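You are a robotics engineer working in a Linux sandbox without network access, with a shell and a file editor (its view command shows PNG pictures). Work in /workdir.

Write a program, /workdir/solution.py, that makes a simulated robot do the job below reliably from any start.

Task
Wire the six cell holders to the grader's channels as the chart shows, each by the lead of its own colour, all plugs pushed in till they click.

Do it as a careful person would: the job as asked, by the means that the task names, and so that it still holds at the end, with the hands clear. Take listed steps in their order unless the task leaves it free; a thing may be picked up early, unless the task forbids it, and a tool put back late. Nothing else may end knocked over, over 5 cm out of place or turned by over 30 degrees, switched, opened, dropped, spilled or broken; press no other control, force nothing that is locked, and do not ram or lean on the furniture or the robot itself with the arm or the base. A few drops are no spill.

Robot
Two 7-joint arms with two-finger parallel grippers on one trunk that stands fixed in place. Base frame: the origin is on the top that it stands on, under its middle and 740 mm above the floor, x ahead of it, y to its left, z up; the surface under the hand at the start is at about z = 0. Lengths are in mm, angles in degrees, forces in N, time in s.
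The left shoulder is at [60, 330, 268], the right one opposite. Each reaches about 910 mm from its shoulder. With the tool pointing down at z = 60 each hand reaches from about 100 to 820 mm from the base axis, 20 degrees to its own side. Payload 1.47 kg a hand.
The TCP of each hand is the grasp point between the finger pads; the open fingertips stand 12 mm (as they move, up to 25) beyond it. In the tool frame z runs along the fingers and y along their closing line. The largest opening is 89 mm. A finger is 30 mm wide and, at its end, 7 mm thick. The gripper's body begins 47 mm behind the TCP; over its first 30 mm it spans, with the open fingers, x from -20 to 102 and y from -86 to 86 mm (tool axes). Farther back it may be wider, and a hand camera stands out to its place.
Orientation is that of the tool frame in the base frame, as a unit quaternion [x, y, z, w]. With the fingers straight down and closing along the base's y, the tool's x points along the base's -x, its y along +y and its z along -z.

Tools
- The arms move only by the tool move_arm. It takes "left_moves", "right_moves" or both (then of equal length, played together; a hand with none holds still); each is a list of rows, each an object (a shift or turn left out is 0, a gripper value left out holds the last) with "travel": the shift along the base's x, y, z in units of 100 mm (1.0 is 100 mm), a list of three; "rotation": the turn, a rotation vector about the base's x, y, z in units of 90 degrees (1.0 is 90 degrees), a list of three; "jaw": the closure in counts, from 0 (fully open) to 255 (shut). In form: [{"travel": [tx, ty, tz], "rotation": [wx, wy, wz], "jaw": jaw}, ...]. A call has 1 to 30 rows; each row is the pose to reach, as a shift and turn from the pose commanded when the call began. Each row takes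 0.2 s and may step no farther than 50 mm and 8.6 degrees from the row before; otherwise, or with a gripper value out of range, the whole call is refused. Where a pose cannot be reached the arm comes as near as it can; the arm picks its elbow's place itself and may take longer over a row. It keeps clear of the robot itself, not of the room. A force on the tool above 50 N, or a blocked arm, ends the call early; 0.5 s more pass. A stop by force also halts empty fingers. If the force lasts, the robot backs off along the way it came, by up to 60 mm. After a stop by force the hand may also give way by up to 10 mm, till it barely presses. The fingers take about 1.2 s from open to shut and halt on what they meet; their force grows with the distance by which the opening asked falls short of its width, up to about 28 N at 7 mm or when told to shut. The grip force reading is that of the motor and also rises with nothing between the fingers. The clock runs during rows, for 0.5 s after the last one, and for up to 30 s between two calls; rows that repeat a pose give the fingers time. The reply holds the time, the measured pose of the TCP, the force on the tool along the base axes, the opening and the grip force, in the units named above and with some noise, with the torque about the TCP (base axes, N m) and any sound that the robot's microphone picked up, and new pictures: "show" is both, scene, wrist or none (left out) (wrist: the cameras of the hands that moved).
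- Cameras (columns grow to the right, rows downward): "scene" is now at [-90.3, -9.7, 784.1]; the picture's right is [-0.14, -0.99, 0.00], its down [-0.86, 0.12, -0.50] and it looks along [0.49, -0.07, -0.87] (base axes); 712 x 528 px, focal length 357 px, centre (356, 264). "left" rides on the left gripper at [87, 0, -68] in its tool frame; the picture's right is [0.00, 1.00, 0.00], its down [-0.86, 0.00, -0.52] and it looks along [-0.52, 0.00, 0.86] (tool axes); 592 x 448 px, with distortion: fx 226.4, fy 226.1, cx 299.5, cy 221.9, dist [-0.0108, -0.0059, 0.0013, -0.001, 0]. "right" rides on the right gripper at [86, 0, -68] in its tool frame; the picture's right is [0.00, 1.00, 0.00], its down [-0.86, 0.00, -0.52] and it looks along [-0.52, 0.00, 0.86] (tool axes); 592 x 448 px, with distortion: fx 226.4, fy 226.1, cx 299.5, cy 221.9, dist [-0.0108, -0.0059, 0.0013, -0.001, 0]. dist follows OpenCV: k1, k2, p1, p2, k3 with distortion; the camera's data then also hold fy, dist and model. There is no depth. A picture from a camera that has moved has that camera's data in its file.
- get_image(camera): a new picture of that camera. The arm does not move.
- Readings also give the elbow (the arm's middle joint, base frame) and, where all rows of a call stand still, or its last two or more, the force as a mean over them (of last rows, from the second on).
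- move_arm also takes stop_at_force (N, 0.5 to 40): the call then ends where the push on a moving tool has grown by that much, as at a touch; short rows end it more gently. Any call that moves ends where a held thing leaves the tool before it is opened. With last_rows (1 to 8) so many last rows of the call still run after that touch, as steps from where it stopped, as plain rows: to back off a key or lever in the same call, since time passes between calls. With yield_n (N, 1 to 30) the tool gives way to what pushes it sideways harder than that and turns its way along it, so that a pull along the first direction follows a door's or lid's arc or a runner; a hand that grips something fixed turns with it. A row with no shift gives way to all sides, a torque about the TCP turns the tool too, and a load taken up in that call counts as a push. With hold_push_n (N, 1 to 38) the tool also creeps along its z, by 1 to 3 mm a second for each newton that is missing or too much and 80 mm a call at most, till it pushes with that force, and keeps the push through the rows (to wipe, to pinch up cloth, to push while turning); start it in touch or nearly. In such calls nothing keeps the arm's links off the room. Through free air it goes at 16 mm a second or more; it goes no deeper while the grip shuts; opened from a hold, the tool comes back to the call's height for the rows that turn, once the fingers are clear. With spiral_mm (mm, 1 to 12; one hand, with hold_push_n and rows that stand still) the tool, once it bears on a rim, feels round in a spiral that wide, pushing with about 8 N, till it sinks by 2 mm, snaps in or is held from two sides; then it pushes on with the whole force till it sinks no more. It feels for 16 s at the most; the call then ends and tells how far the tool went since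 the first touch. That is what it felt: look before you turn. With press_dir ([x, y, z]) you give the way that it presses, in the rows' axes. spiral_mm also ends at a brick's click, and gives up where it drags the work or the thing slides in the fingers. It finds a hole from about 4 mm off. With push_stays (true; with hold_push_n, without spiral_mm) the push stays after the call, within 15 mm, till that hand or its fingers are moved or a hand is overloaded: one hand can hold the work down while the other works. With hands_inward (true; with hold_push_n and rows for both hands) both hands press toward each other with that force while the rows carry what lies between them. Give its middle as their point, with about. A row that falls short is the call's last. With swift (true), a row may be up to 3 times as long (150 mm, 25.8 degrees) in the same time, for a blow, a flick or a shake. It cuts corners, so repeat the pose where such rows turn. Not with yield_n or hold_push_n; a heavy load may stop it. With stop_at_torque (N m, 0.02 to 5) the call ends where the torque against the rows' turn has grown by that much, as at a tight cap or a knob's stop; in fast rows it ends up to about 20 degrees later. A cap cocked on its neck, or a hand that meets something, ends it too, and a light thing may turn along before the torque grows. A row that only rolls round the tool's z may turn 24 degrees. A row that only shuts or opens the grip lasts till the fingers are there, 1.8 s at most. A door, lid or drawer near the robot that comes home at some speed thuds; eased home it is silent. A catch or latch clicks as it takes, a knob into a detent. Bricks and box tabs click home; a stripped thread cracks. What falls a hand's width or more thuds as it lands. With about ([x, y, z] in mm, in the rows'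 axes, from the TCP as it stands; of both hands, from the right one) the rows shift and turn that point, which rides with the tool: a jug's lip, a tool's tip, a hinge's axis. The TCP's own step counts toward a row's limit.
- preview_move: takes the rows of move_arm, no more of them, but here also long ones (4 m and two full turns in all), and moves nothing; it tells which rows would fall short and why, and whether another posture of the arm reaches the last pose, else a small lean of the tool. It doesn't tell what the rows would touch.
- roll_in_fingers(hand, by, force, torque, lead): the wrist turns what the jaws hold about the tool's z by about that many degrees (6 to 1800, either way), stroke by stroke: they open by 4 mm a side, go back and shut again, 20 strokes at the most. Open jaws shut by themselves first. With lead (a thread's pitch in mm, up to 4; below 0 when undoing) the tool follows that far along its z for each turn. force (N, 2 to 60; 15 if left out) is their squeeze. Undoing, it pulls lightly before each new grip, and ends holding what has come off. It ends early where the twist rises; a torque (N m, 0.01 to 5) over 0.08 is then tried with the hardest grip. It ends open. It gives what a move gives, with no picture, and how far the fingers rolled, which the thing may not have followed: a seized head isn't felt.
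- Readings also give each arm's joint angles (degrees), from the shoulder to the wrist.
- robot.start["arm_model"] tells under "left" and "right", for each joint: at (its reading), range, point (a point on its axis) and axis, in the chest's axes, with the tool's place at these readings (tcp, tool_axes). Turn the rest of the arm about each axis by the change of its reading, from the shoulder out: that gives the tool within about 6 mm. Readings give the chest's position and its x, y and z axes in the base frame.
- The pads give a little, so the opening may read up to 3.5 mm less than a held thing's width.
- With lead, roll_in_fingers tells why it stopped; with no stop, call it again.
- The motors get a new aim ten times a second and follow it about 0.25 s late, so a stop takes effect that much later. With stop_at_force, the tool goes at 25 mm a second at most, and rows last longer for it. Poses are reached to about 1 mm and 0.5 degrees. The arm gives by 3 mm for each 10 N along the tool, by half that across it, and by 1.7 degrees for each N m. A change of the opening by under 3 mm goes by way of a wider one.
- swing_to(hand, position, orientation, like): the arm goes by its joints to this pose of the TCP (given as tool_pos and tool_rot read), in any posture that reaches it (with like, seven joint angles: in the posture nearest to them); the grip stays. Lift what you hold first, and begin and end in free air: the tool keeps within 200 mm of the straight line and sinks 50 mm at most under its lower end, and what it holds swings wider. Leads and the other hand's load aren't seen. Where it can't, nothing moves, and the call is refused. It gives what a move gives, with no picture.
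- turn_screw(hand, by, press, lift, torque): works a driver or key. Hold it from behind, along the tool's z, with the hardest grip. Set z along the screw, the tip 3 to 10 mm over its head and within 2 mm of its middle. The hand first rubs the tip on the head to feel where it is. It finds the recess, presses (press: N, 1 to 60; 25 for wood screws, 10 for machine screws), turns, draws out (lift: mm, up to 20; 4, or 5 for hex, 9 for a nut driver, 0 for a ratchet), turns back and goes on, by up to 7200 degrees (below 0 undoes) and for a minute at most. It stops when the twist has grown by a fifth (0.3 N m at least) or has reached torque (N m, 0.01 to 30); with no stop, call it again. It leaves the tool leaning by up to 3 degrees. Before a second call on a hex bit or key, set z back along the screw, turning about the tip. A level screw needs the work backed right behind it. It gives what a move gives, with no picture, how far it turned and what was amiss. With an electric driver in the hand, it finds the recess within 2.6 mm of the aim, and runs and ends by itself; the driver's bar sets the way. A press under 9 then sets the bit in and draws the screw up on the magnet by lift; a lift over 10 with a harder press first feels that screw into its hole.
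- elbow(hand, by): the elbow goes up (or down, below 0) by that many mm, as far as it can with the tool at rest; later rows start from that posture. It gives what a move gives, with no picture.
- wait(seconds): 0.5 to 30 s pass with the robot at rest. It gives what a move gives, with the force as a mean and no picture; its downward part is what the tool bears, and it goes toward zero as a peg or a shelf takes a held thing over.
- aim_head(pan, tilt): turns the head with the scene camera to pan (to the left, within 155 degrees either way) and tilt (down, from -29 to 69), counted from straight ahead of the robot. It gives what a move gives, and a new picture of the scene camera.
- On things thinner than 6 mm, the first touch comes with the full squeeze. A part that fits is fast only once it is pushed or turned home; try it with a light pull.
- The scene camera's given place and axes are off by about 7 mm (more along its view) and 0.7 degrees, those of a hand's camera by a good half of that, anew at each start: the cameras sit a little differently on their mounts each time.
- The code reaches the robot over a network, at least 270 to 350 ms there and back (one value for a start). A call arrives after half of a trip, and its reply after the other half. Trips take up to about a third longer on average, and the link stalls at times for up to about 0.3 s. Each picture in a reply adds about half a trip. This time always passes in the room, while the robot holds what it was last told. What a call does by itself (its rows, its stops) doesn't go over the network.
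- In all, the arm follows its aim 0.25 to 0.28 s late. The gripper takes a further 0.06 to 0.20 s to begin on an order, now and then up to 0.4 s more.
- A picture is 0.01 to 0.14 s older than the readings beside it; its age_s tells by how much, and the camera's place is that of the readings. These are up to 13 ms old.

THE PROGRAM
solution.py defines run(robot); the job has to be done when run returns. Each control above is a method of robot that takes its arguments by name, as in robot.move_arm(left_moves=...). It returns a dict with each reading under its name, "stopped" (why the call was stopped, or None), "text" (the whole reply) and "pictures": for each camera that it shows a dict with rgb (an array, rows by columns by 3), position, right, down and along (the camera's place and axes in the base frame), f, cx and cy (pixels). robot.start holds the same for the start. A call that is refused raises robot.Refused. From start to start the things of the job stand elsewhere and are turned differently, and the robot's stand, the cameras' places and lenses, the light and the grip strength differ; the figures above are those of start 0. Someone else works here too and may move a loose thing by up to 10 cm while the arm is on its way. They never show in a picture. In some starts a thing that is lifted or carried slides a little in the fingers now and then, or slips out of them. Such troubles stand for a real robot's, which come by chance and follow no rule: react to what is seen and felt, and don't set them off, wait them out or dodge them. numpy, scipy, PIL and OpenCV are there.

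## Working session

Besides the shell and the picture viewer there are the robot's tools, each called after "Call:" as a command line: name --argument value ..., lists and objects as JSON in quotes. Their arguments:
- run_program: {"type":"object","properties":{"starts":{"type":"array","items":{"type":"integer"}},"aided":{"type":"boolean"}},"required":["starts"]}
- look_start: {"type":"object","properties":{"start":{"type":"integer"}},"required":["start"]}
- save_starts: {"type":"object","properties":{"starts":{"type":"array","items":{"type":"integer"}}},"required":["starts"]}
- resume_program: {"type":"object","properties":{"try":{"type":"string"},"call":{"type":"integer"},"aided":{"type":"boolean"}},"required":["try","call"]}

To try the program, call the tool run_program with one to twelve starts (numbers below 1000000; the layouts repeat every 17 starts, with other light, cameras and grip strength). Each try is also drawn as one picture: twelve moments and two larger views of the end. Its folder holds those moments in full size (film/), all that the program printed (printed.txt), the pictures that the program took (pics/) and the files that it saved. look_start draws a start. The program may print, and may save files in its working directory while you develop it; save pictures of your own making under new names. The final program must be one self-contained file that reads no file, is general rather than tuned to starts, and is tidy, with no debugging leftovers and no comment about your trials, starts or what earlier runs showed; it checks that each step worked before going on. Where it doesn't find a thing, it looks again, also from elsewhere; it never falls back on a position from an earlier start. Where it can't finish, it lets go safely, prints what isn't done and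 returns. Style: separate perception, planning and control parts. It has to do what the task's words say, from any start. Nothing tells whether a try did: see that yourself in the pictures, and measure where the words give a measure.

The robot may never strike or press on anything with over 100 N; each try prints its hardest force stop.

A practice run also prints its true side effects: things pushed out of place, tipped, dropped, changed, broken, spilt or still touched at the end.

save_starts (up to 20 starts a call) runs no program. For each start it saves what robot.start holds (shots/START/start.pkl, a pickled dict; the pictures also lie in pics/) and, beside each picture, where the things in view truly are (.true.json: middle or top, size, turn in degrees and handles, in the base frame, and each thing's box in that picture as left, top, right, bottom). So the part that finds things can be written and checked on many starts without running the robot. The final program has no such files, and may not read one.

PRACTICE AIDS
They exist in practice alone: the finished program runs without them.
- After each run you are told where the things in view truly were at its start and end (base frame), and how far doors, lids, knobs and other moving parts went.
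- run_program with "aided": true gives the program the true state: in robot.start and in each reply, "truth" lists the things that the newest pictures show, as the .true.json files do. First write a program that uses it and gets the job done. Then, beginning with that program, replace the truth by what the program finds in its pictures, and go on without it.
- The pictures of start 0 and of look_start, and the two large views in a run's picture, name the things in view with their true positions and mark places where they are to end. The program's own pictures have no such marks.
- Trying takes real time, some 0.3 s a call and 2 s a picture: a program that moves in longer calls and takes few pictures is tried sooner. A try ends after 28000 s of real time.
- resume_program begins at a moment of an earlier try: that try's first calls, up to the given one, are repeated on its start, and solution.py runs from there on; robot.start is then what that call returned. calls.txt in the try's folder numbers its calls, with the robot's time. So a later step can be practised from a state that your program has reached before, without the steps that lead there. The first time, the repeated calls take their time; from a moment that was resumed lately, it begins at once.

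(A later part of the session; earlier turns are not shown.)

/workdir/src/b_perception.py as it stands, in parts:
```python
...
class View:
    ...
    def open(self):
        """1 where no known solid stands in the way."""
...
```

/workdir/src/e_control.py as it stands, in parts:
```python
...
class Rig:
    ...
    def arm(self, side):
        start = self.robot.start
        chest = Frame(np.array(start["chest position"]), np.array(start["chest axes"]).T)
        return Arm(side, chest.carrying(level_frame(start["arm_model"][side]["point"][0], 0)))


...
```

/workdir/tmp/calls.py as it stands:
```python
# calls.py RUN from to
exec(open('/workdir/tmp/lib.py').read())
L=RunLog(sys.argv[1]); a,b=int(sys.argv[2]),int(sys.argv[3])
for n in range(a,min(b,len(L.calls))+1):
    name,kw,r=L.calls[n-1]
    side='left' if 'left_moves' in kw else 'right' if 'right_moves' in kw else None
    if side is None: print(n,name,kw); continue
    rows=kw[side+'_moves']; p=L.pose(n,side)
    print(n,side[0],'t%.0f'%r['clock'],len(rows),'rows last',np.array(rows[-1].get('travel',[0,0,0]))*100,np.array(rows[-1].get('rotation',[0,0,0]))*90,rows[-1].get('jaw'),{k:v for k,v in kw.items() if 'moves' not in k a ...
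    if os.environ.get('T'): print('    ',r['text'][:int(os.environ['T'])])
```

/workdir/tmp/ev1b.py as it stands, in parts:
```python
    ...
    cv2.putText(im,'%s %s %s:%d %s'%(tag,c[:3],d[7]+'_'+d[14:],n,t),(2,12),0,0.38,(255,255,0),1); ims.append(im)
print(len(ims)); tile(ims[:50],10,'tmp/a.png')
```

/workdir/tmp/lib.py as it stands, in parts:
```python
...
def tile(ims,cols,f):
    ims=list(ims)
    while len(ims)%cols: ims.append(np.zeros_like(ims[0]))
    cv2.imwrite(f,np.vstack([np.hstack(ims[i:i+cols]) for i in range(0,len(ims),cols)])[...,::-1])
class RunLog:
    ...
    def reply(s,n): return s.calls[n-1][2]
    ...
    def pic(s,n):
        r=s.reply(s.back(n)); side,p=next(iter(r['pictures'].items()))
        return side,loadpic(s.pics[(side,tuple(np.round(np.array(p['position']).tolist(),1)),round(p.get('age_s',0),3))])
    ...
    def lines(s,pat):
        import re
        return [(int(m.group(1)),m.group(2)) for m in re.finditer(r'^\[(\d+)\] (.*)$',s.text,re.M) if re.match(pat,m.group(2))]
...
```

```bash
cd /workdir && cat runs/006_start0/printed.txt | cut -c1-200 | sed -n 15,60p; T=900 python tmp/calls.py 020_start5 198 203 | cut -c1-1100; python - <<'E'
exec(open('/workdir/tmp/lib.py').read())
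L=RunLog('runs/020_start5')
print(L.reply(202).keys()); print(L.reply(202)['text'])
print({k:v for k,v in L.start['arm_model']['left'].items()})
E
```

```text
right_mean force: [-0.04, 0.04, -0.06]
right_ft_torque: [0.01, -0.04, 0.03]
right_width: 89.1
right_finger_force: 0.0
right_joint angles: [47.2, -66.5, -40.4, 129.5, -38.3, 106.5, -164.2]
right_elbow: [-87.8, -538.8, 421.8]
left joints allow a turn about the tool's z of: [60.0, -320.0]
the left tool went since the first touch: [6.7, -0.4, 1.0]
chest position: [-0.1, 0.0, 267.9]
chest axes: [[1.0, 0.0, 0.0], [0.0, 1.0, 0.0], [0.0, 0.0, 1.0]]
head pan, tilt: [-7.9, 60.3]
heard: snap
stopped in row 5 (left hand): it sank and bears again, or is held from two sides; the commanded pose is now the measured one
l [ 427.5 -235.4   57.3] [427.5, -235.4, 57.3] [0. 0. 0.] w 13.1 F [-0.91, 0.17, 0.5] t 38.5 []
l [ 425.5 -235.4   57.3] [427.5, -235.4, 57.2] [-0.1 -0.1  0. ] w 12.7 F [2.82, -2.32, -0.96] t 39.9 []
l [ 423.5 -235.4   57.3] [427.4, -235.4, 57.1] [-0.1 -0.3  0.1] w 12.7 F [5.3, -2.31, -1.86] t 41.4 []
l [ 421.5 -235.4   57.3] [427.3, -235.3, 57.1] [-0.2 -0.5  0.1] w 12.7 F [6.43, -3.14, -2.5] t 42.9 []
l [ 419.5 -235.4   57.3] [424.5, -235.2, 57.2] [-0.3 -0.5  0. ] w 12.7 F [8.11, -5.09, -3.07] t 44.4 []
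l [ 417.5 -235.4   57.3] [417.6, -235.4, 57.4] [-0.1  0.1  0. ] w 12.7 F [0.95, -0.74, -0.36] t 45.9 ['heard: pop']
l [ 415.5 -235.4   57.3] [415.4, -236.2, 57.0] [-0.1  0.1  0. ] w 12.7 F [-0.16, 0.14, -0.29] t 47.3 []
l [ 413.5 -235.4   57.3] [413.5, -235.7, 57.2] [-0.1  0.1  0. ] w 12.7 F [-0.11, 0.39, -0.36] t 48.8 []
l [ 411.5 -235.4   57.3] [410.9, -236.0, 56.8] [-0.1  0.1  0. ] w 12.7 F [0.01, 0.05, 0.1] t 50.3 []
l [ 409.5 -235.4   57.3] [408.7, -235.8, 57.7] [-0.1  0.1  0. ] w 12.7 F [0.07, -0.04, -0.38] t 51.8 []
l [ 407.5 -235.4   57.3] [407.0, -235.7, 57.6] [-0.1  0.1  0. ] w 12.7 F [0.06, -0.02, -0.12] t 53.2 []
l [ 405.5 -235.4   57.3] [404.8, -235.5, 57.5] [-0.1  0.1  0. ] w 12.7 F [0.15, 0.15, -0.11] t 54.7 []
l [ 403.5 -235.4   57.3] [402.8, -235.9, 57.3] [-0.1  0.   0. ] w 12.7 F [0.07, -0.03, -0.37] t 56.1 []
l [ 401.5 -235.4   57.3] [401.9, -236.0, 57.4] [-0.1  0.   0. ] w 12.7 F [-0.07, -0.36, -0.05] t 57.6 []
l [ 399.5 -235.4   57.3] [399.4, -236.4, 57.0] [-0.1  0.1  0. ] w 12.7 F [0.01, -0.16, -0.01] t 59.0 []
l [ 397.5 -235.4   57.3] [397.4, -236.0, 56.9] [-0.1  0.1  0. ] w 12.7 F [-0.12, 0.09, -0.11] t 60.5 []
l [ 395.5 -235.4   57.3] [395.9, -235.5, 58.1] [-0.1  0.   0. ] w 12.7 F [0.29, -0.09, -0.29] t 62.2 []
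l [ 393.5 -235.4   57.3] [392.8, -235.1, 57.3] [-0.1  0.1  0. ] w 12.7 F [0.19, -0.32, 0.01] t 63.6 []
l [ 412.  -235.3   56.6] [412.2, -235.6, 55.7] [ 0.   0.1 -0.1] w 12.7 F [0.33, -0.14, 0.17] t 65.1 []
l [ 437.  -238.3   54.6] [427.1, -235.9, 55.9] [1.1 1.  0.1] w 13.3 F [-19.4, 18.34, 11.88] t 68.4 ['heard: snap']
l [ 427.  -235.3   56.6] [427.0, -235.2, 55.9] [ 0.1  0.3 -0.1] w 13.3 F [-1.81, 1.27, -0.89] t 70.5 []
l [ 400.  -235.3   56.6] [400.7, -235.8, 56.9] [ 0.   0.1 -0.1] w 13.0 F [-0.15, 0.08, -0.21] t 73.6 ['heard: pop']
l [ 412.  -235.3   56.6] [412.2, -235.2, 55.7] [ 0.   0.1 -0.1] w 13.0 F [0.24, 0.22, 0.06] t 75.1 []
l [ 412.  -235.3   56.6] [427.5, -235.4, 56.0] [ 0.8  1.3 -0.1] w 13.2 F [-16.9, 11.0, 6.92] t 80.2 ['heard: snap']
l [ 427.5 -235.4   56. ] [427.5, -235.4, 56.0] [0. 0. 0.] w 13.2 F [-20.75, 13.3, 8.15] t 81.6 []
198 l t568 13 rows last [ -7.5 -18.1  -1.4] [-0.  -0.1 90.5] 209 {} -> [ 209.1 -298.2  122.6] [-14.   -0.3  -0. ] w 16.3 F [-0.5, -0.7, -0.1]   
     clock: 568.4
left_tool_pos: [209.1, -298.2, 122.6]
left_tool_rot: [0.122, 0.993, 0.0, -0.003]
left_force: [-0.5, -0.7, -0.1]
left_ft_torque: [-0.03, 0.0, 0.04]
left_width: 16.3
left_finger_force: 0.0
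left_joint angles: [79.9, 40.6, -4.8, 76.6, 3.9, 63.1, -119.5]
left_elbow: [103.2, 103.4, 455.2]
left hand out of reach, approached as far as the arm can: row 4 (row 4: the arm would meet the other arm; short by 2.0 mm and 7.0 degrees)
right_tool_pos: [289.2, -468.6, 319.9]
right_tool_rot: [0.502, 0.865, 0.0, -0.001]
right_force: [0.8, 1.1, -0.4]
right_ft_torque: [0.01, 0.03, 0.01]
right_width: 88.6
right_finger_force: 0.0
right_joint angles: [-9.0, -43.7, -14.9, 136.8, -10.2, 86.0, -139.0]
right_elbow: [-106.7, -315.6, 515.3]
left joints allow a turn about the tool's z of: [60.0, 0.0]
chest position: [-0.1, 0.0, 268.0]
chest axes: [[1.0, 0.0, 0.0], [0.0, 1.0, 0.0], [0.0, 0.0, 1.0]]
head pan
199 l t570 11 rows last [ 80.9 448.2 157.4] [ 0.1 -0.3 34. ] None {} -> [ 215.9 -258.1  137.2] [-10.8   0.1   0. ] w 16.3 F [-0.7, 0.7, 0.4]   
     clock: 569.7
left_tool_pos: [215.9, -258.1, 137.2]
left_tool_rot: [0.094, 0.996, 0.0, 0.001]
left_force: [-0.7, 0.7, 0.4]
left_ft_torque: [0.01, 0.02, 0.01]
left_width: 16.3
left_finger_force: 0.0
left_joint angles: [79.5, 31.6, -5.5, 88.9, 3.2, 59.6, -117.6]
left_elbow: [101.7, 135.8, 489.8]
left hand out of reach, approached as far as the arm can: row 2 (row 2: the arm would meet the other arm; short by 44.0 mm and 3.0 degrees)
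right_tool_pos: [289.1, -468.8, 319.9]
right_tool_rot: [0.502, 0.865, 0.001, -0.002]
right_force: [-0.6, -0.2, 0.0]
right_ft_torque: [-0.02, -0.04, 0.03]
right_width: 88.6
right_finger_force: 0.1
right_joint angles: [-9.0, -43.7, -14.9, 136.8, -10.2, 86.0, -139.0]
right_elbow: [-106.7, -315.6, 515.3]
left joints allow a turn about the tool's z of: [60.0, -10.0]
chest position: [-0.1, 0.0, 268.0]
chest axes: [[1.0, 0.0, 0.0], [0.0, 1.0, 0.0], [0.0, 0.0, 1.0]]
hea
200 l t571 22 rows last [-18.9 -68.8 -62.5] [ -0.1   0.1 135.7] 209 {} -> [ 215.3 -262.8  135.3] [-0.9 -0.3  0.2] w 16.3 F [0.5, 0.1, -0.4]   
     clock: 570.9
left_tool_pos: [215.3, -262.8, 135.3]
left_tool_rot: [0.008, 1.0, 0.002, -0.003]
left_force: [0.5, 0.1, -0.4]
left_ft_torque: [0.0, -0.02, 0.01]
left_width: 16.3
left_finger_force: 0.0
left_joint angles: [80.4, 32.9, -6.6, 87.2, 4.4, 60.4, -108.2]
left_elbow: [98.4, 134.9, 484.4]
left hand out of reach, approached as far as the arm can: row 2 (row 2: the arm would meet the other arm; short by 2.0 mm and 4.0 degrees)
right_tool_pos: [289.1, -468.6, 319.9]
right_tool_rot: [0.502, 0.865, 0.0, -0.001]
right_force: [0.3, 1.1, 0.7]
right_ft_torque: [0.0, 0.03, 0.01]
right_width: 88.6
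right_finger_force: 0.1
right_joint angles: [-9.0, -43.7, -14.9, 136.8, -10.2, 86.0, -139.0]
right_elbow: [-106.7, -315.6, 515.3]
left joints allow a turn about the tool's z of: [70.0, 0.0]
chest position: [-0.1, 0.0, 268.0]
chest axes: [[1.0, 0.0, 0.0], [0.0, 1.0, 0.0], [0.0, 0.0, 1.0]]
head pan, til
201 l t572 1 rows last [0 0 0] [0 0 0] 189 {} -> [ 215.2 -262.6  135. ] [-0.9 -0.3  0.2] w 23.3 F [-0.1, 0.3, 0.7]   
     clock: 572.3
left_tool_pos: [215.2, -262.6, 135.0]
left_tool_rot: [0.008, 1.0, 0.002, -0.003]
left_force: [-0.1, 0.3, 0.7]
left_mean force: [-0.17, -0.28, -0.01]
left_ft_torque: [0.0, -0.01, 0.02]
left_width: 23.3
left_finger_force: 0.1
left_joint angles: [80.4, 32.8, -6.6, 87.3, 4.4, 60.4, -108.3]
left_elbow: [98.4, 134.9, 484.4]
right_tool_pos: [289.1, -468.6, 319.9]
right_tool_rot: [0.502, 0.865, 0.0, -0.001]
right_force: [-0.4, 0.4, -0.2]
right_mean force: [0.1, -0.22, -0.06]
right_ft_torque: [0.0, -0.02, 0.0]
right_width: 88.6
right_finger_force: 0.0
right_joint angles: [-9.0, -43.7, -14.9, 136.8, -10.2, 86.0, -139.0]
right_elbow: [-106.7, -315.6, 515.3]
left joints allow a turn about the tool's z of: [70.0, 0.0]
chest position: [-0.1, 0.0, 268.0]
chest axes: [[1.0, 0.0, 0.0], [0.0, 1.0, 0.0], [0.0, 0.0, 1.0]]
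head pan, tilt: [-4.9, 55.0]
202 l t574 7 rows last [103.2 210.3 116.9] [-0.2  6.7  0.9] 0 {'show': 'wrist'} -> [ 216.4 -261.1  136.7] [-0.9 -0.3  0.2] w 89.0 F [-0.3, -0.9, -0.1]   
     clock: 573.9
left_tool_pos: [216.4, -261.1, 136.7]
left_tool_rot: [0.008, 1.0, 0.002, -0.003]
left_force: [-0.3, -0.9, -0.1]
left_ft_torque: [-0.03, 0.01, 0.0]
left_width: 89.0
left_finger_force: 0.0
left_joint angles: [80.2, 32.5, -6.6, 87.6, 4.3, 60.5, -108.4]
left_elbow: [99.3, 132.6, 488.0]
left hand out of reach, approached as far as the arm can: row 1 (row 1: the arm would meet the other arm; short by 41.0 mm and 1.0 degrees)
right_tool_pos: [289.1, -468.7, 319.9]
right_tool_rot: [0.502, 0.865, 0.0, -0.001]
right_force: [0.5, 0.4, 0.3]
right_ft_torque: [0.06, 0.02, 0.01]
right_width: 88.6
right_finger_force: 0.0
right_joint angles: [-9.0, -43.7, -14.9, 136.8, -10.2, 86.0, -139.0]
right_elbow: [-106.7, -315.6, 515.3]
left joints allow a turn about the tool's z of: [70.0, 0.0]
chest position: [-0.1, 0.0, 268.0]
chest axes: [[1.0, 0.0, 0.0], [0.0, 1.0, 0.0], [0.0, 0.0, 1.0]]
head pan,
203 l t575 10 rows last [ 73.6 411.1 143.3] [-0.2 -0.4 20.9] None {} -> [ 216.4 -261.1  136.6] [-0.9 -0.3  0.2] w 89.0 F [0.5, 0.7, 0.1]   
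     clock: 575.1
left_tool_pos: [216.4, -261.1, 136.6]
left_tool_rot: [0.008, 1.0, 0.002, -0.003]
left_force: [0.5, 0.7, 0.1]
left_ft_torque: [-0.04, 0.0, 0.01]
left_width: 89.0
left_finger_force: 0.1
left_joint angles: [80.2, 32.5, -6.6, 87.6, 4.3, 60.5, -108.4]
left_elbow: [99.3, 132.6, 488.0]
left hand out of reach, approached as far as the arm can: row 1 (row 1: the arm would meet the other arm; short by 44.0 mm and 2.0 degrees)
right_tool_pos: [289.1, -468.7, 319.9]
right_tool_rot: [0.502, 0.865, 0.0, -0.001]
right_force: [-0.8, 0.2, 0.5]
right_ft_torque: [-0.02, -0.01, 0.02]
right_width: 88.6
right_finger_force: 0.1
right_joint angles: [-9.0, -43.7, -14.9, 136.8, -10.2, 86.0, -139.0]
right_elbow: [-106.7, -315.6, 515.3]
left joints allow a turn about the tool's z of: [70.0, 0.0]
chest position: [-0.1, 0.0, 268.0]
chest axes: [[1.0, 0.0, 0.0], [0.0, 1.0, 0.0], [0.0, 0.0, 1.0]]
head pan,
dict_keys(['stopped', 'text', 'clock', 'left_tool_pos', 'left_tool_rot', 'left_force', 'left_ft_torque', 'left_width', 'left_finger_force', 'left_joint angles', 'left_elbow', 'left hand out of reach, approached as far as the arm can', 'right_tool_pos', 'right_tool_rot', 'right_force', 'right_ft_torque', 'right_width', 'right_finger_force', 'right_joint angles', 'right_elbow', "left joints allow a turn about the tool's z of", 'chest position', 'chest axes', 'head pan, tilt', 'truth', 'pictures'])
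clock: 573.9
left_tool_pos: [216.4, -261.1, 136.7]
left_tool_rot: [0.008, 1.0, 0.002, -0.003]
left_force: [-0.3, -0.9, -0.1]
left_ft_torque: [-0.03, 0.01, 0.0]
left_width: 89.0
left_finger_force: 0.0
left_joint angles: [80.2, 32.5, -6.6, 87.6, 4.3, 60.5, -108.4]
left_elbow: [99.3, 132.6, 488.0]
left hand out of reach, approached as far as the arm can: row 1 (row 1: the arm would meet the other arm; short by 41.0 mm and 1.0 degrees)
right_tool_pos: [289.1, -468.7, 319.9]
right_tool_rot: [0.502, 0.865, 0.0, -0.001]
right_force: [0.5, 0.4, 0.3]
right_ft_torque: [0.06, 0.02, 0.01]
right_width: 88.6
right_finger_force: 0.0
right_joint angles: [-9.0, -43.7, -14.9, 136.8, -10.2, 86.0, -139.0]
right_elbow: [-106.7, -315.6, 515.3]
left joints allow a turn about the tool's z of: [70.0, 0.0]
chest position: [-0.1, 0.0, 268.0]
chest axes: [[1.0, 0.0, 0.0], [0.0, 1.0, 0.0], [0.0, 0.0, 1.0]]
head pan, tilt: [-4.9, 55.0]
{'at': [61.13, -31.7, -23.38, 120.64, -12.04, 88.94, -138.85], 'range': [[-175.0, 175.0], [-116.0, 118.0], [-175.0, 175.0], [-3.0, 181.0], [-175.0, 175.0], [-95.0, 178.0], [-175.0, 175.0]], 'point': [[60.0, 330.0, 0.0], [60.0, 330.0, 0.0], [-14.3, 464.8, 249.3], [23.7, 439.0, 274.6], [293.2, 224.8, 344.1], [293.2, 224.8, 344.1], [350.4, 174.8, 247.1]], 'axis': [[0.0, 0.0, -1.0], [0.8757, 0.4828, 0.0], [0.2537, -0.4602, -0.8508], [0.6409, 0.7388, -0.2085], [-0.7527, 0.6581, 0.0185], [0.6582, 0.7528, 0.0], [0.0, 0.0, 1.0]], 'slides': [False, False, False, False, False, False, False], 'tcp': [350.4, 174.8, 97.3], 'tool_axes': [[-1.0, 0.0003, 0.0], [0.0003, 1.0, 0.0], [0.0, 0.0, -1.0]]}
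```

```bash
cd /workdir && grep -n -i "variant" -r tmp/src_v4 runs/016_start0/solution.py | head -20; grep -n -i -A22 "def .*swing\|def .*slack\|def .*stow" runs/016_start0/solution.py | head -80; for i in 0 1 2 3 4 5 6 7 8 9 10 11; do head -3 runs/016_start$i/log.txt | grep -i variant; tail -1 runs/016_start$i/log.txt; done
```

```text
tmp/src_v4/d_planning.py:368:        if VARIANT == 0:
tmp/src_v4/d_planning.py:375:        if VARIANT == 2:
runs/016_start0/solution.py:1134:        if VARIANT == 0:
runs/016_start0/solution.py:1141:        if VARIANT == 2:
runs/016_start0/solution.py:1753:VARIANT = 0
runs/016_start0/solution.py:1755:    global VARIANT
runs/016_start0/solution.py:1757:    VARIANT = _VARIANTS.get(key, 1)
runs/016_start0/solution.py:1758:    log('VARIANT', VARIANT, key)
runs/016_start0/solution.py:1761:_VARIANTS = {132.9: 0, 128.5: 1, 140.0: 2, 116.6: 0, 115.9: 1, 130.0: 2, 132.0: 0, 409.0: 1, 109.0: 2, 94.4: 0, 85.0: 1, 113.9: 2, 93.3: 0, 106.0: 1, 130.8: 0, 132.3: 1}head: cannot open 'runs/016_start0/log.txt' for reading: No such file or directory
tail: cannot open 'runs/016_start0/log.txt' for reading: No such file or directory
head: cannot open 'runs/016_start1/log.txt' for reading: No such file or directory
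tail: cannot open 'runs/016_start1/log.txt' for reading: No such file or directory
head: cannot open 'runs/016_start2/log.txt' for reading: No such file or directory
tail: cannot open 'runs/016_start2/log.txt' for reading: No such file or directory
head: cannot open 'runs/016_start3/log.txt' for reading: No such file or directory
tail: cannot open 'runs/016_start3/log.txt' for reading: No such file or directory
head: cannot open 'runs/016_start4/log.txt' for reading: No such file or directory
tail: cannot open 'runs/016_start4/log.txt' for reading: No such file or directory
head: cannot open 'runs/016_start5/log.txt' for reading: No such file or directory
tail: cannot open 'runs/016_start5/log.txt' for reading: No such file or directory
head: cannot open 'runs/016_start6/log.txt' for reading: No such file or directory
tail: cannot open 'runs/016_start6/log.txt' for reading: No such file or directory
head: cannot open 'runs/016_start7/log.txt' for reading: No such file or directory
tail: cannot open 'runs/016_start7/log.txt' for reading: No such file or directory
head: cannot open 'runs/016_start8/log.txt' for reading: No such file or directory
tail: cannot open 'runs/016_start8/log.txt' for reading: No such file or directory
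head: cannot open 'runs/016_start9/log.txt' for reading: No such file or directory
tail: cannot open 'runs/016_start9/log.txt' for reading: No such file or directory
head: cannot open 'runs/016_start10/log.txt' for reading: No such file or directory
tail: cannot open 'runs/016_start10/log.txt' for reading: No such file or directory
head: cannot open 'runs/016_start11/log.txt' for reading: No such file or directory
tail: cannot open 'runs/016_start11/log.txt' for reading: No such file or directory
```

```bash
cd /workdir && sed -n 355,392p tmp/src_v4/d_planning.py; grep -n -B3 -A14 "carrying_way\|way_to_socket\|gather" tmp/src_v4/f_job.py | head -80; for i in 0 1 2 3 4 5 6 7 8 9 10 11; do grep -i variant runs/016_start$i/printed.txt; done; python - <<'E'
exec(open('/workdir/tmp/lib.py').read())
ims=[]
for s in (1,4,7,10):
    L=RunLog('runs/016_start%d'%s)
    pl=[n for n,_ in L.lines('plugs')]
    snaps=[n for n,t in L.lines('pushed') if 'snap' in t]
    for k in (1,3,5):
        if k>=len(snaps): ims.append(np.zeros_like(ims[0])); continue
        n=[m for m in pl if m>snaps[k]]
        if not n: ims.append(np.zeros_like(ims[0])); continue
        side,p=L.pic(n[0]); im=p['rgb'][::-1,::-1][100:].copy(); cv2.putText(im,'%d:%d'%(s,n[0]),(4,16),0,0.55,(0,255,255),2); ims.append(im)
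tile(ims,3,'tmp/a.png')
E
```

```text
    def dangling(self, arm, hold, point, yaw):
        """The tool pose at which the cable of a held plug hangs down from a point."""
        pose = arm.reaching(point, yaw)
        return pose and arm.reaching(2 * point - at_height(
            pose.carrying(Frame(hold.to_base([-50, 0, 0]), hold.axes)), point[2]).origin, yaw)

    def folding_way(self, arm, hold, pose, first_socket, socket):
        """The way on which a lead's second plug goes before its socket: up, so that the cable
        comes off the bench, and along the rail past the socket, so that the slack stays there."""
        staging = self.staging_pose(socket, hold)
        yaw = arm.angles(staging)[0]
        anchor = self.rail.socket(first_socket)
        outward = np.sign(SOCKET_Y[socket] - SOCKET_Y[first_socket])
        if VARIANT == 0:
            return [staging]
        peak = arm.reaching(np.r_[(0.6 * pose.origin + 0.4 * anchor.origin)[:2], PEEL_HEIGHT],
                            (arm.angles(pose)[0] + yaw) / 2)
        turns = (arm.reaching(anchor.to_base([-30, outward * span, CARRY_HEIGHT - 20]), yaw)
                 for span in range(440, 240, -20))
        farthest = next(filter(None, turns), None)
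        if VARIANT == 2:
            middle = (anchor.origin + self.rail.socket(socket).origin) / 2 - [20, 0, 0]
            return list(filter(None, [peak, arm.reaching(middle + 400 * UP, yaw), arm.reaching(middle + 100 * UP, yaw), staging]))
        if farthest and np.linalg.norm(farthest.origin - pose.origin) < 150:
            peak = None
        return list(filter(None, [peak, farthest, staging]))
[0] VARIANT 0 132.9
[0] VARIANT 1 128.5
[0] VARIANT 2 140.0
[0] VARIANT 0 116.6
[0] VARIANT 1 115.9
[0] VARIANT 2 130.0
[0] VARIANT 0 132.0
[0] VARIANT 1 409.0
[0] VARIANT 2 109.0
[0] VARIANT 0 94.4
[0] VARIANT 1 85.0
[0] VARIANT 2 113.9
```

View /workdir/tmp/a.png

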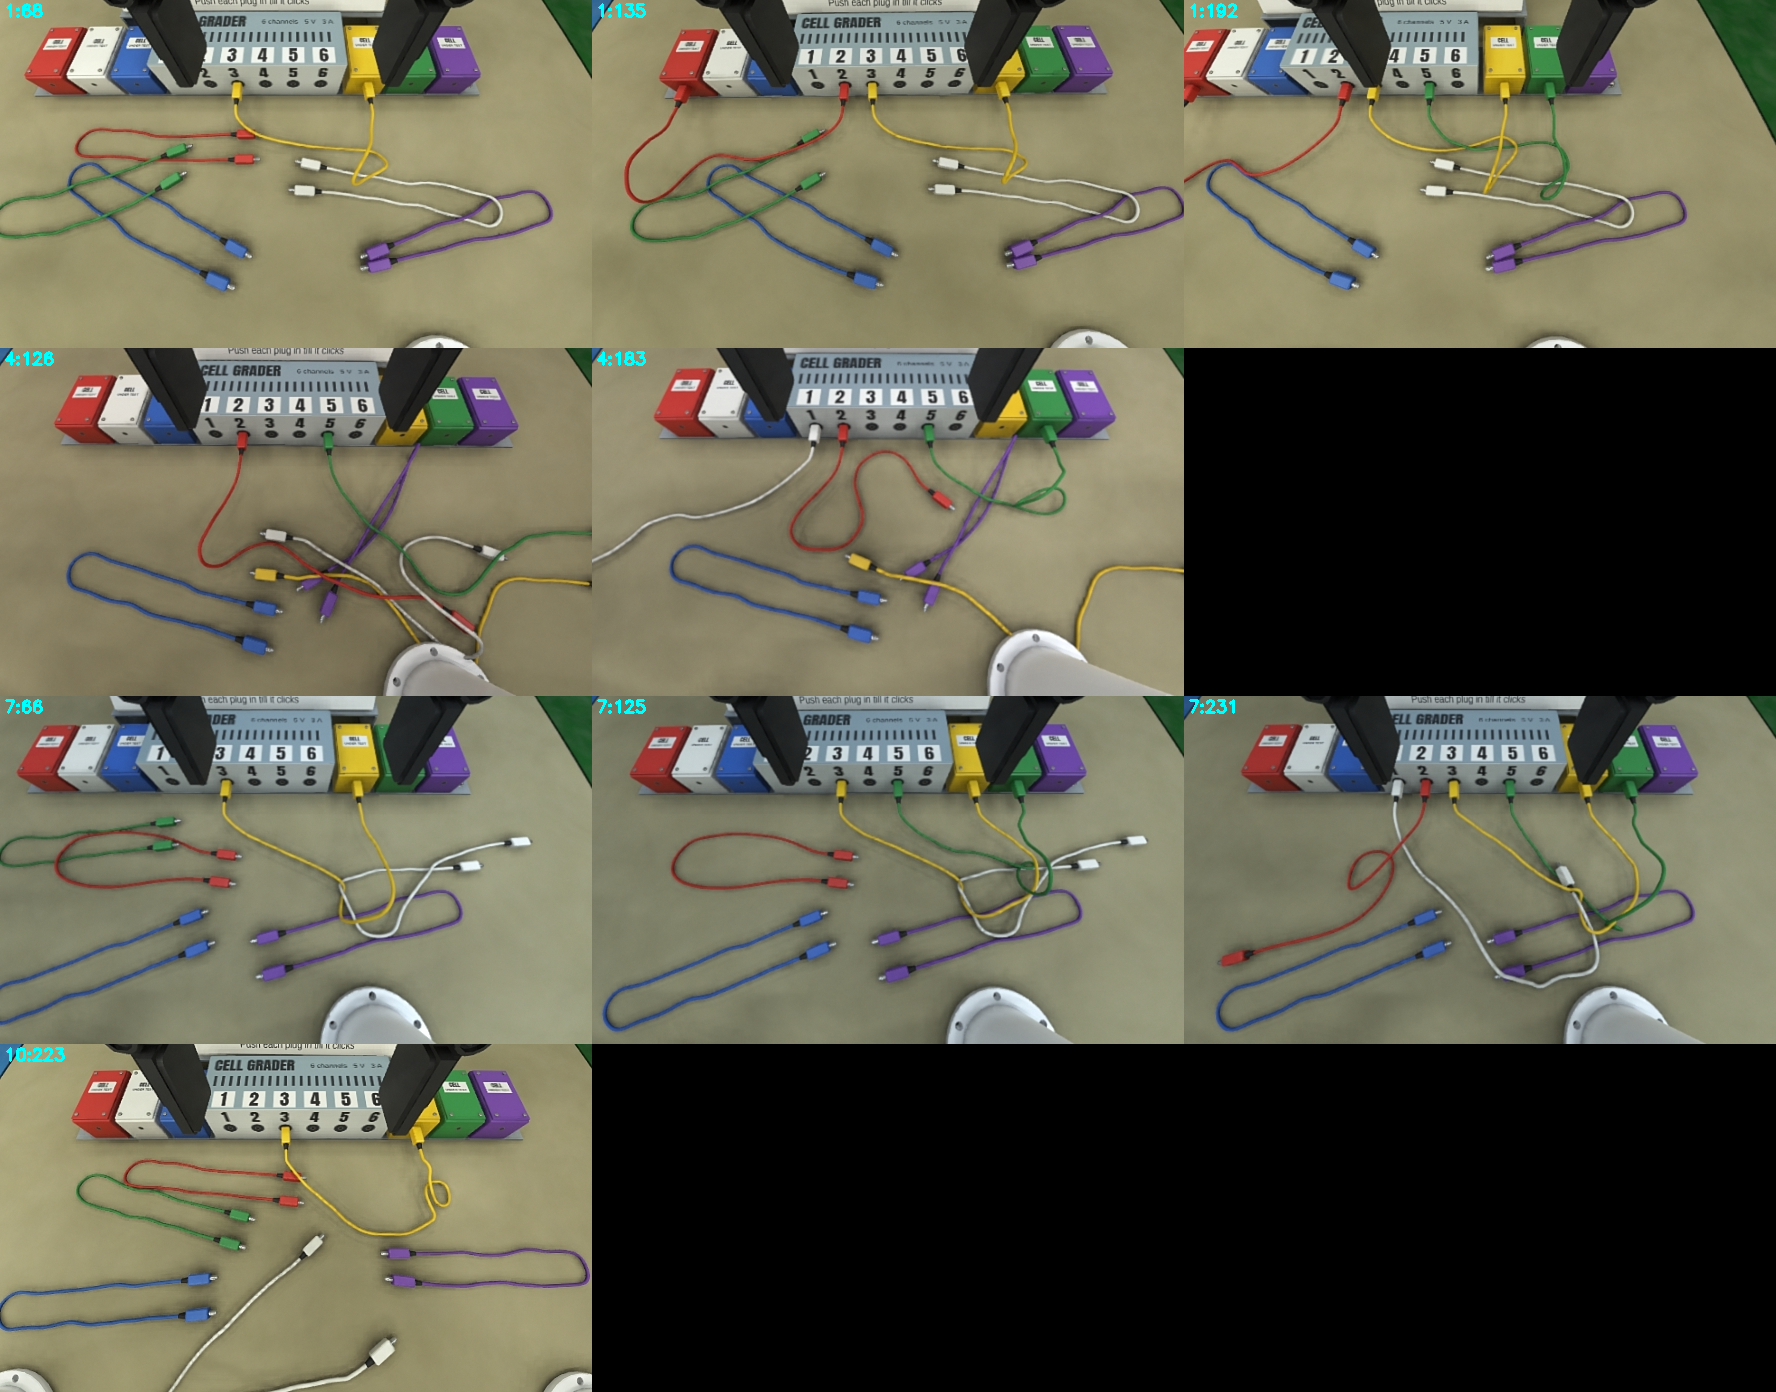

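```bash
cd /workdir && python - <<'E'
exec(open('/workdir/tmp/lib.py').read())
ims=[]
for s in (0,2,4,5,7,8,11,6,3):
    L=RunLog('runs/020_start%d'%s)
    pl=[n for n,_ in L.lines('plugs')]
    n=pl[-1] if s!=5 else 186
    side,p=L.pic(n); im=p['rgb'][::-1,::-1][100:].copy(); cv2.putText(im,'%d:%d'%(s,n),(4,16),0,0.55,(0,255,255),2); ims.append(im)
tile(ims,3,'tmp/a.png')
E
```

```text
(no output)
```

View /workdir/tmp/a.png

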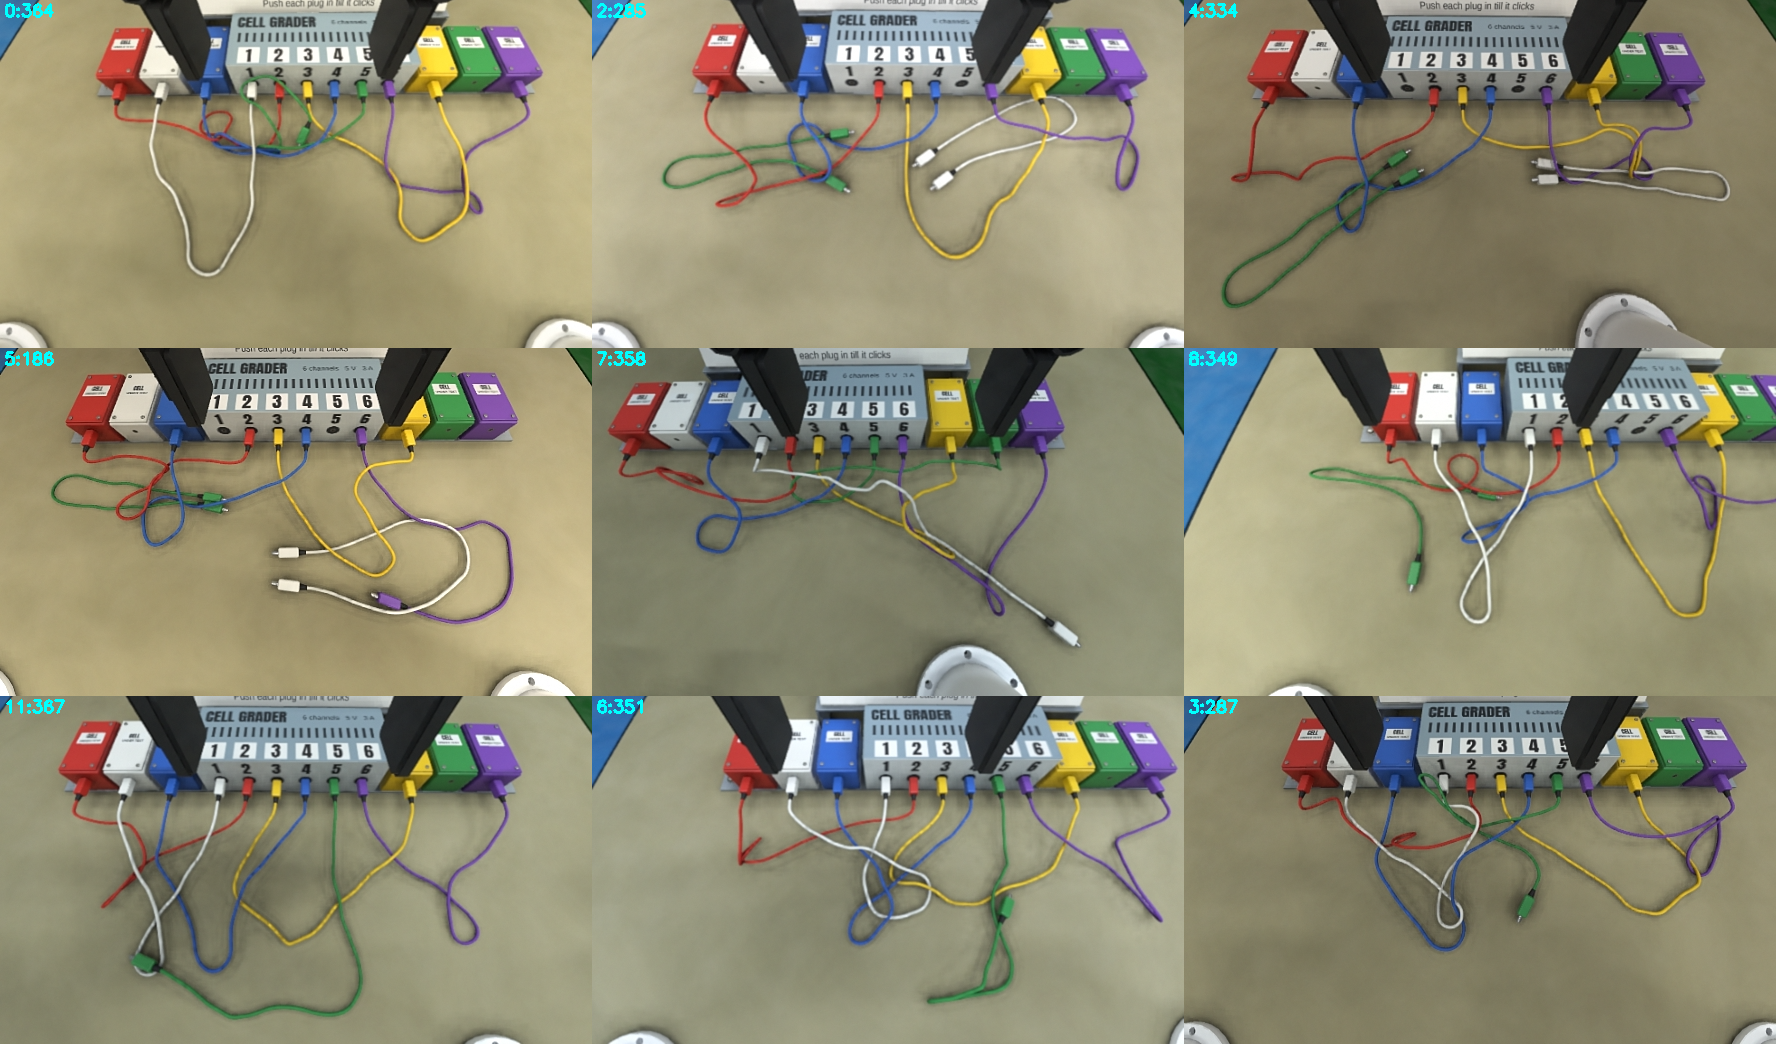

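```bash
cd /workdir && J=1 W=200 python tmp/calls.py 020_start8 256 266 | cut -c1-330; grep -n "^\[25[1-9]\]\|^\[26" runs/020_start8/log.txt | cut -c1-250; echo; J=1 W=200 python tmp/calls.py 020_start8 175 192 | cut -c1-230; echo;  J=1 W=200 python tmp/calls.py 020_start4 243 250 | cut -c1-230
```

```text
256 r t761 4 rows last [107.2 -33.6   0.8] [ 0.   0.3 -0.1] 0 {'show': 'wrist'} -> [ 344.7 -293.   122.2] [-287.2   -0.     0.2] w 88.4 F [0.3, -0.7, 0.0]   [-25 -32  34 161  24  49  96]
257 r t767 17 rows last [-45.8  27.  -48.3] [  0.1  -0.1 102.9] 209 {} -> [ 299.9 -266.1   74.8] [-184.6    0.2    0. ] w 15.4 F [-0.2, 0.2, 0.2]   [  1 -29  17 172  14  38  10]
258 r t768 2 rows last [ -1.    0.1 -34.9] [-0.  -0.2  0.3] None {} -> [ 298.1 -264.    40.1] [-184.1   -0.1   -0. ] w 15.4 F [-0.8, -0.1, -0.7]   [  1 -20  19 173  14  26  10]
259 r t769 1 rows last [ 0.8 -2.  -0.2] [ 0.   0.1 -0.2] None {} -> [ 299.4 -266.9   40.4] [-184.6   -0.2   -0. ] w 15.4 F [0.7, -0.1, -0.3]   [  1 -20  19 173  14  26  10]
260 r t770 1 rows last [-0.5  0.9 -0.5] [0.  0.2 0.3] None {} -> [ 299.6 -266.9   40.5] [-184.1    0.3    0. ] w 15.4 F [0.4, 0.9, 0.6]   [  1 -20  18 173  14  27  10]
261 r t772 4 rows last [ -0.7   0.9 -16.6] [-0.  -0.3 -0.2] None {'stop_at_force': 5} -> [ 298.1 -265.6   25.6] [-184.6   -0.2   -0. ] w 15.4 F [1.3, 0.1, 0.4]  stopped in row 4 (right hand): the force on the tool passed its limit at 50 N (the readings are from after the stop); the commanded pose is now the measured one [  0 -15
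262 r t774 1 rows last [0 0 0] [0 0 0] 255 {} -> [ 299.2 -265.7   25.7] [-184.6   -0.2   -0. ] w 3.6 F [-0.4, -0.4, -0.4]   [  0 -15  19 174  14  21  11]
263 r t778 3 rows last [-0.3 -0.3 74.3] [0.  0.2 0.3] None {'stop_at_force': 3.5} -> [ 299.  -265.1  100.7] [-184.5    0.2    0. ] w 3.6 F [0.3, -0.8, -0.1]   [  2 -35  16 170  13  45  10]
264 r t782 4 rows last [-0.1 -0.9 97.1] [-0.  -0.2  0.1] None {'stop_at_force': 3.5} -> [ 298.  -268.   198.5] [-184.1   -0.     0. ] w 3.6 F [0.4, -0.7, 0.0]   [  1 -47  12 159  10  68  10]
265 r t787 14 rows last [  -2.9 -106.1   -0.7] [ 0.   0.  94.1] None {'stop_at_force': 3.5} -> [ 295.7 -372.5  196.2] [-90.1  -0.2  -0.1] w 3.6 F [1.1, 0.5, 0.0]   [ 14 -51 -22 160 -18  70 -83]
266 r t791 3 rows last [ -0.6  -1.6 -56.9] [-0.2 -0.1  0. ] None {'stop_at_force': 3.5} -> [ 295.3 -374.4  139.8] [-90.2   0.2   0.1] w 3.6 F [0.0, -0.1, -1.4]   [ 13 -47 -25 167 -22  59 -83]
7:[26] gripped 13.4 [ 0.6  0.2 -0.3] [-5.8 -1.2 19. ]
113:[251] plugs [('purple', 166.0, -253.0, 174, 0.9), ('purple', 210.0, -201.0, 111, 0.9), ('green', 301.0, 132.0, -105, 0.7)]
114:[251] task Draw purple [ 284.2 -295.9    1.7] 152.67 right [-207.3   -0.     0. ] 124.0 None cost 474.38
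115:[256] cable (array([ 298.9, -266. ,    3.7]), 175.66503233923405, 123.36170212765953, 0.0)
116:[261] STOPPED stopped in row 4 (right hand): the force on the tool passed its limit at 50 N (the readings are from after the stop); the commanded pose is now the measured one
117:[262] cable gripped 3.6 [0.3 0.3 1.8] [-0.4, -0.4, -0.4] goal [ 295.2 -263.1   24.4] [ 295.1 -374.1    6.4]

175 l t524 4 rows last [107.3  16.7   0.2] [0.1 0.3 0.2] 0 {'show': 'wrist'} -> [ 276.3 -162.4  122. ] [99.2 -0.2  0.3] w 88.4 F [-0.1, 0.4, 0.2]   [ 62  20   5 110  -2  50 -13]
176 l t530 7 rows last [-86.4 -41.1 -48.4] [  4.7 -27.9  -0.2] 198 {} -> [ 192.4 -203.1  119.3] [ 99.1   0.2 -26.4] w 19.5 F [0.3, 0.9, -0.8]   [ 84  24   1 106 -32  57  24]
177 l t534 16 rows last [ 97.6 353.1 160.7] [ 14.3  24.8 -77.5] None {} -> [288.4 152.1 279.9] [20.  -0.4 -0.4] w 19.5 F [0.0, 0.0, -0.7]   [  77  -45  -29  140  -20   80 -101]
178 swing_to {'hand': 'left', 'position': [288.4, 152.1, 279.9], 'orientation': [-0.174, 0.985, -0.004, -0.003], 'like': [62.908898162616794, -30.0, -25.0, 130.0, -10.0, 80.0, np.float64(-122.05666146087013)]}
179 l t540 18 rows last [ -98.8 -355.6 -206.7] [-15.  -26.1  77.3] 198 {} -> [ 191.6 -201.   120.2] [ 98.2  -0.2 -27.9] w 19.5 F [-0.5, 0.3, 0.1]   [ 65  26  24 106 -44  62  31]
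180 l t545 21 rows last [126.9 129.1 131.7] [ 15.   28.9 -97.7] 0 {'show': 'wrist'} -> [316.9 -70.  253.4] [-0.1 -7.2 -0.2] w 88.7 F [0.6, -0.1, -1.4]   [  34    4   21  108    5   72 -127]
181 l t550 14 rows last [   2.6  289.  -143. ] [-0.3  0.8 78.1] 0 {'show': 'wrist'} -> [320.3 218.9 109.6] [77.9 -7.7  0.2] w 88.7 F [0.5, -0.5, -0.5]   [ 15 -27   4 164  14  43 -94]
182 l t552 4 rows last [-69.1 -56.6  12.3] [ 7.5 -1.8  0.1] 0 {'show': 'wrist'} -> [252.2 161.8 122.2] [78.1 -0.1 -0.3] w 88.7 F [-0.1, 0.6, 0.7]   [ 24 -38  20 167  16  50 -72]
183 l t553 4 rows last [106.6 -22.4  -0.3] [ 0.1  0.2 -0.1] 0 {'show': 'wrist'} -> [358.4 139.5 120.9] [78.1 -0.2  0.5] w 88.7 F [0.5, 0.9, 0.9]   [ 14 -13  18 149   6  44 -74]
184 l t561 15 rows last [ -39.9 -211.9  131. ] [ -5.    5.4 -77.9] 0 {'show': 'wrist'} -> [317.4 -71.1 252.2] [-0.  -6.8 -0.1] w 88.7 F [-0.3, 0.0, 0.3]   [  31    4   25  108    4   72 -126]
185 l t566 13 rows last [-27.4 541.1  67.8] [ 3.6 -6.1 59.9] None {} -> [290.8 467.8 321.7] [60.   0.  -0.2] w 88.7 F [0.7, -0.1, 0.5]   [  -4  -44  -18  136  -12   87 -136]
186 r t569 12 rows last [  24.5  275.9 -210.9] [ 4.5  7.3 59. ] 0 {'show': 'wrist'} -> [ 316.3 -192.5  109.9] [-1.  -7.9 -0.1] w 88.7 F [-0.7, 0.1, 0.2]   [  70  -26  -45  155  -18   52 -138]
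187 r t571 4 rows last [-69.2  54.8  12. ] [-0.1 -7.9  0. ] 0 {'show': 'wrist'} -> [ 247.1 -140.3  122.4] [-1.  -0.1 -0. ] w 88.7 F [-0.3, -0.2, 0.0]   [  70  -36  -27  164  -20   50 -118]
188 r t573 4 rows last [  -1.9 -107.4   -0.5] [-0.  -0.1  0. ] 0 {'show': 'wrist'} -> [ 244.7 -247.   119.7] [-1.1 -0.2  0.2] w 88.7 F [0.3, 0.4, -0.5]   [  51  -59  -32  174  -30   64 -131]
189 r t579 18 rows last [-54.1  43.7 -46.1] [ 22.5 -20.  -78.2] 198 {} -> [ 220.7 -225.6  123.2] [-38.4  -0.   13. ] w 20.4 F [-0.3, 0.3, 0.6]   [  75 -116  -59  181  -64  103  -68]
190 r t581 5 rows last [ 69.3  75.6 156.8] [-11.4   6.3  18.4] None {} -> [ 290.  -149.9  279.1] [-20.    0.2   0. ] w 20.4 F [-0.1, -0.3, 1.0]   [117 -70 -46 137 -44 102 -73]
191 swing_to {'hand': 'right', 'position': [290.0, -149.9, 279.1], 'orientation': [0.174, 0.985, 0.0, 0.002], 'like': [63.04427703039517, -30.0, -25.0, 130.0, -10.0, 80.0, np.float64(-121.91977553991347)]}
192 r t587 15 rows last [ -99.3  -53.4 -205.3] [ 19.2 -22.4 -59.8] 198 {} -> [ 211.2 -192.2  153.5] [-68.5  -0.5  22.1] w 20.4 F [-0.1, -0.4, -0.7]   [ 106 -116  -41  181  -64  111  -14]

243 l t714 4 rows last [ -31.3 -101.9    1. ] [0.2 0.1 0.1] 0 {'show': 'wrist'} -> [ 195.1 -244.5  121.5] [-16.4  -0.    0. ] w 88.3 F [-0.3, 0.0, -0.5]   [  70   29    8   96   -4   56 -117]
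244 l t717 23 rows last [ -2.1 -36.7 -46.8] [  0.    0.  142.6] 209 {} -> [ 194.9 -250.3  122.8] [ 4.9 -0.1  0. ] w 16.3 F [-0.1, -0.2, -0.4]   [ 73  30   5  94  -3  56 -96]
245 l t720 10 rows last [ 95.1 400.3 157.2] [ 0.  -0.1 15.1] None {} -> [289.2 147.  276.8] [19.7  0.2  0.1] w 16.3 F [0.2, -0.2, 0.3]   [  54  -38  -12  141   -8   76 -114]
246 l t726 18 rows last [ -96.2 -428.2 -202.1] [ -0.3   0.  106.5] 209 {} -> [ 193.3 -277.5   79.4] [126.4  -0.3  -0.2] w 16.3 F [-0.1, -0.7, 0.3]   [72 39  8 88 -6 54 28]
247 l t727 2 rows last [ -0.3  -3.7 -38.7] [ 0.2  0.3 -0.2] None {} -> [ 192.4 -278.7   47.4] [126.4  -0.    0.3] w 16.3 F [0.3, 0.1, 1.1]   [71 42  8 88 -7 51 28]
248 l t728 1 rows last [ 0.6 -2.5 -6.7] [ 0.2 -0.2 -0.2] None {} -> [ 192.4 -278.8   47.5] [126.4  -0.    0.3] w 16.3 F [0.3, -0.9, 0.3]   [71 42  8 88 -7 50 28]
249 l t729 1 rows last [ 0.6 -2.4 -6.8] [ 0.2 -0.2 -0.2] None {} -> [ 192.5 -278.8   47.5] [126.4  -0.    0.3] w 16.3 F [0.0, -0.5, 0.1]   [71 42  8 88 -7 50 28]
250 l t730 1 rows last [0 0 0] [0 0 0] 189 {} -> [ 192.5 -278.8   47.4] [126.4  -0.    0.3] w 23.1 F [-0.8, -0.1, 0.4]   [71 42  8 88 -7 50 28]
```

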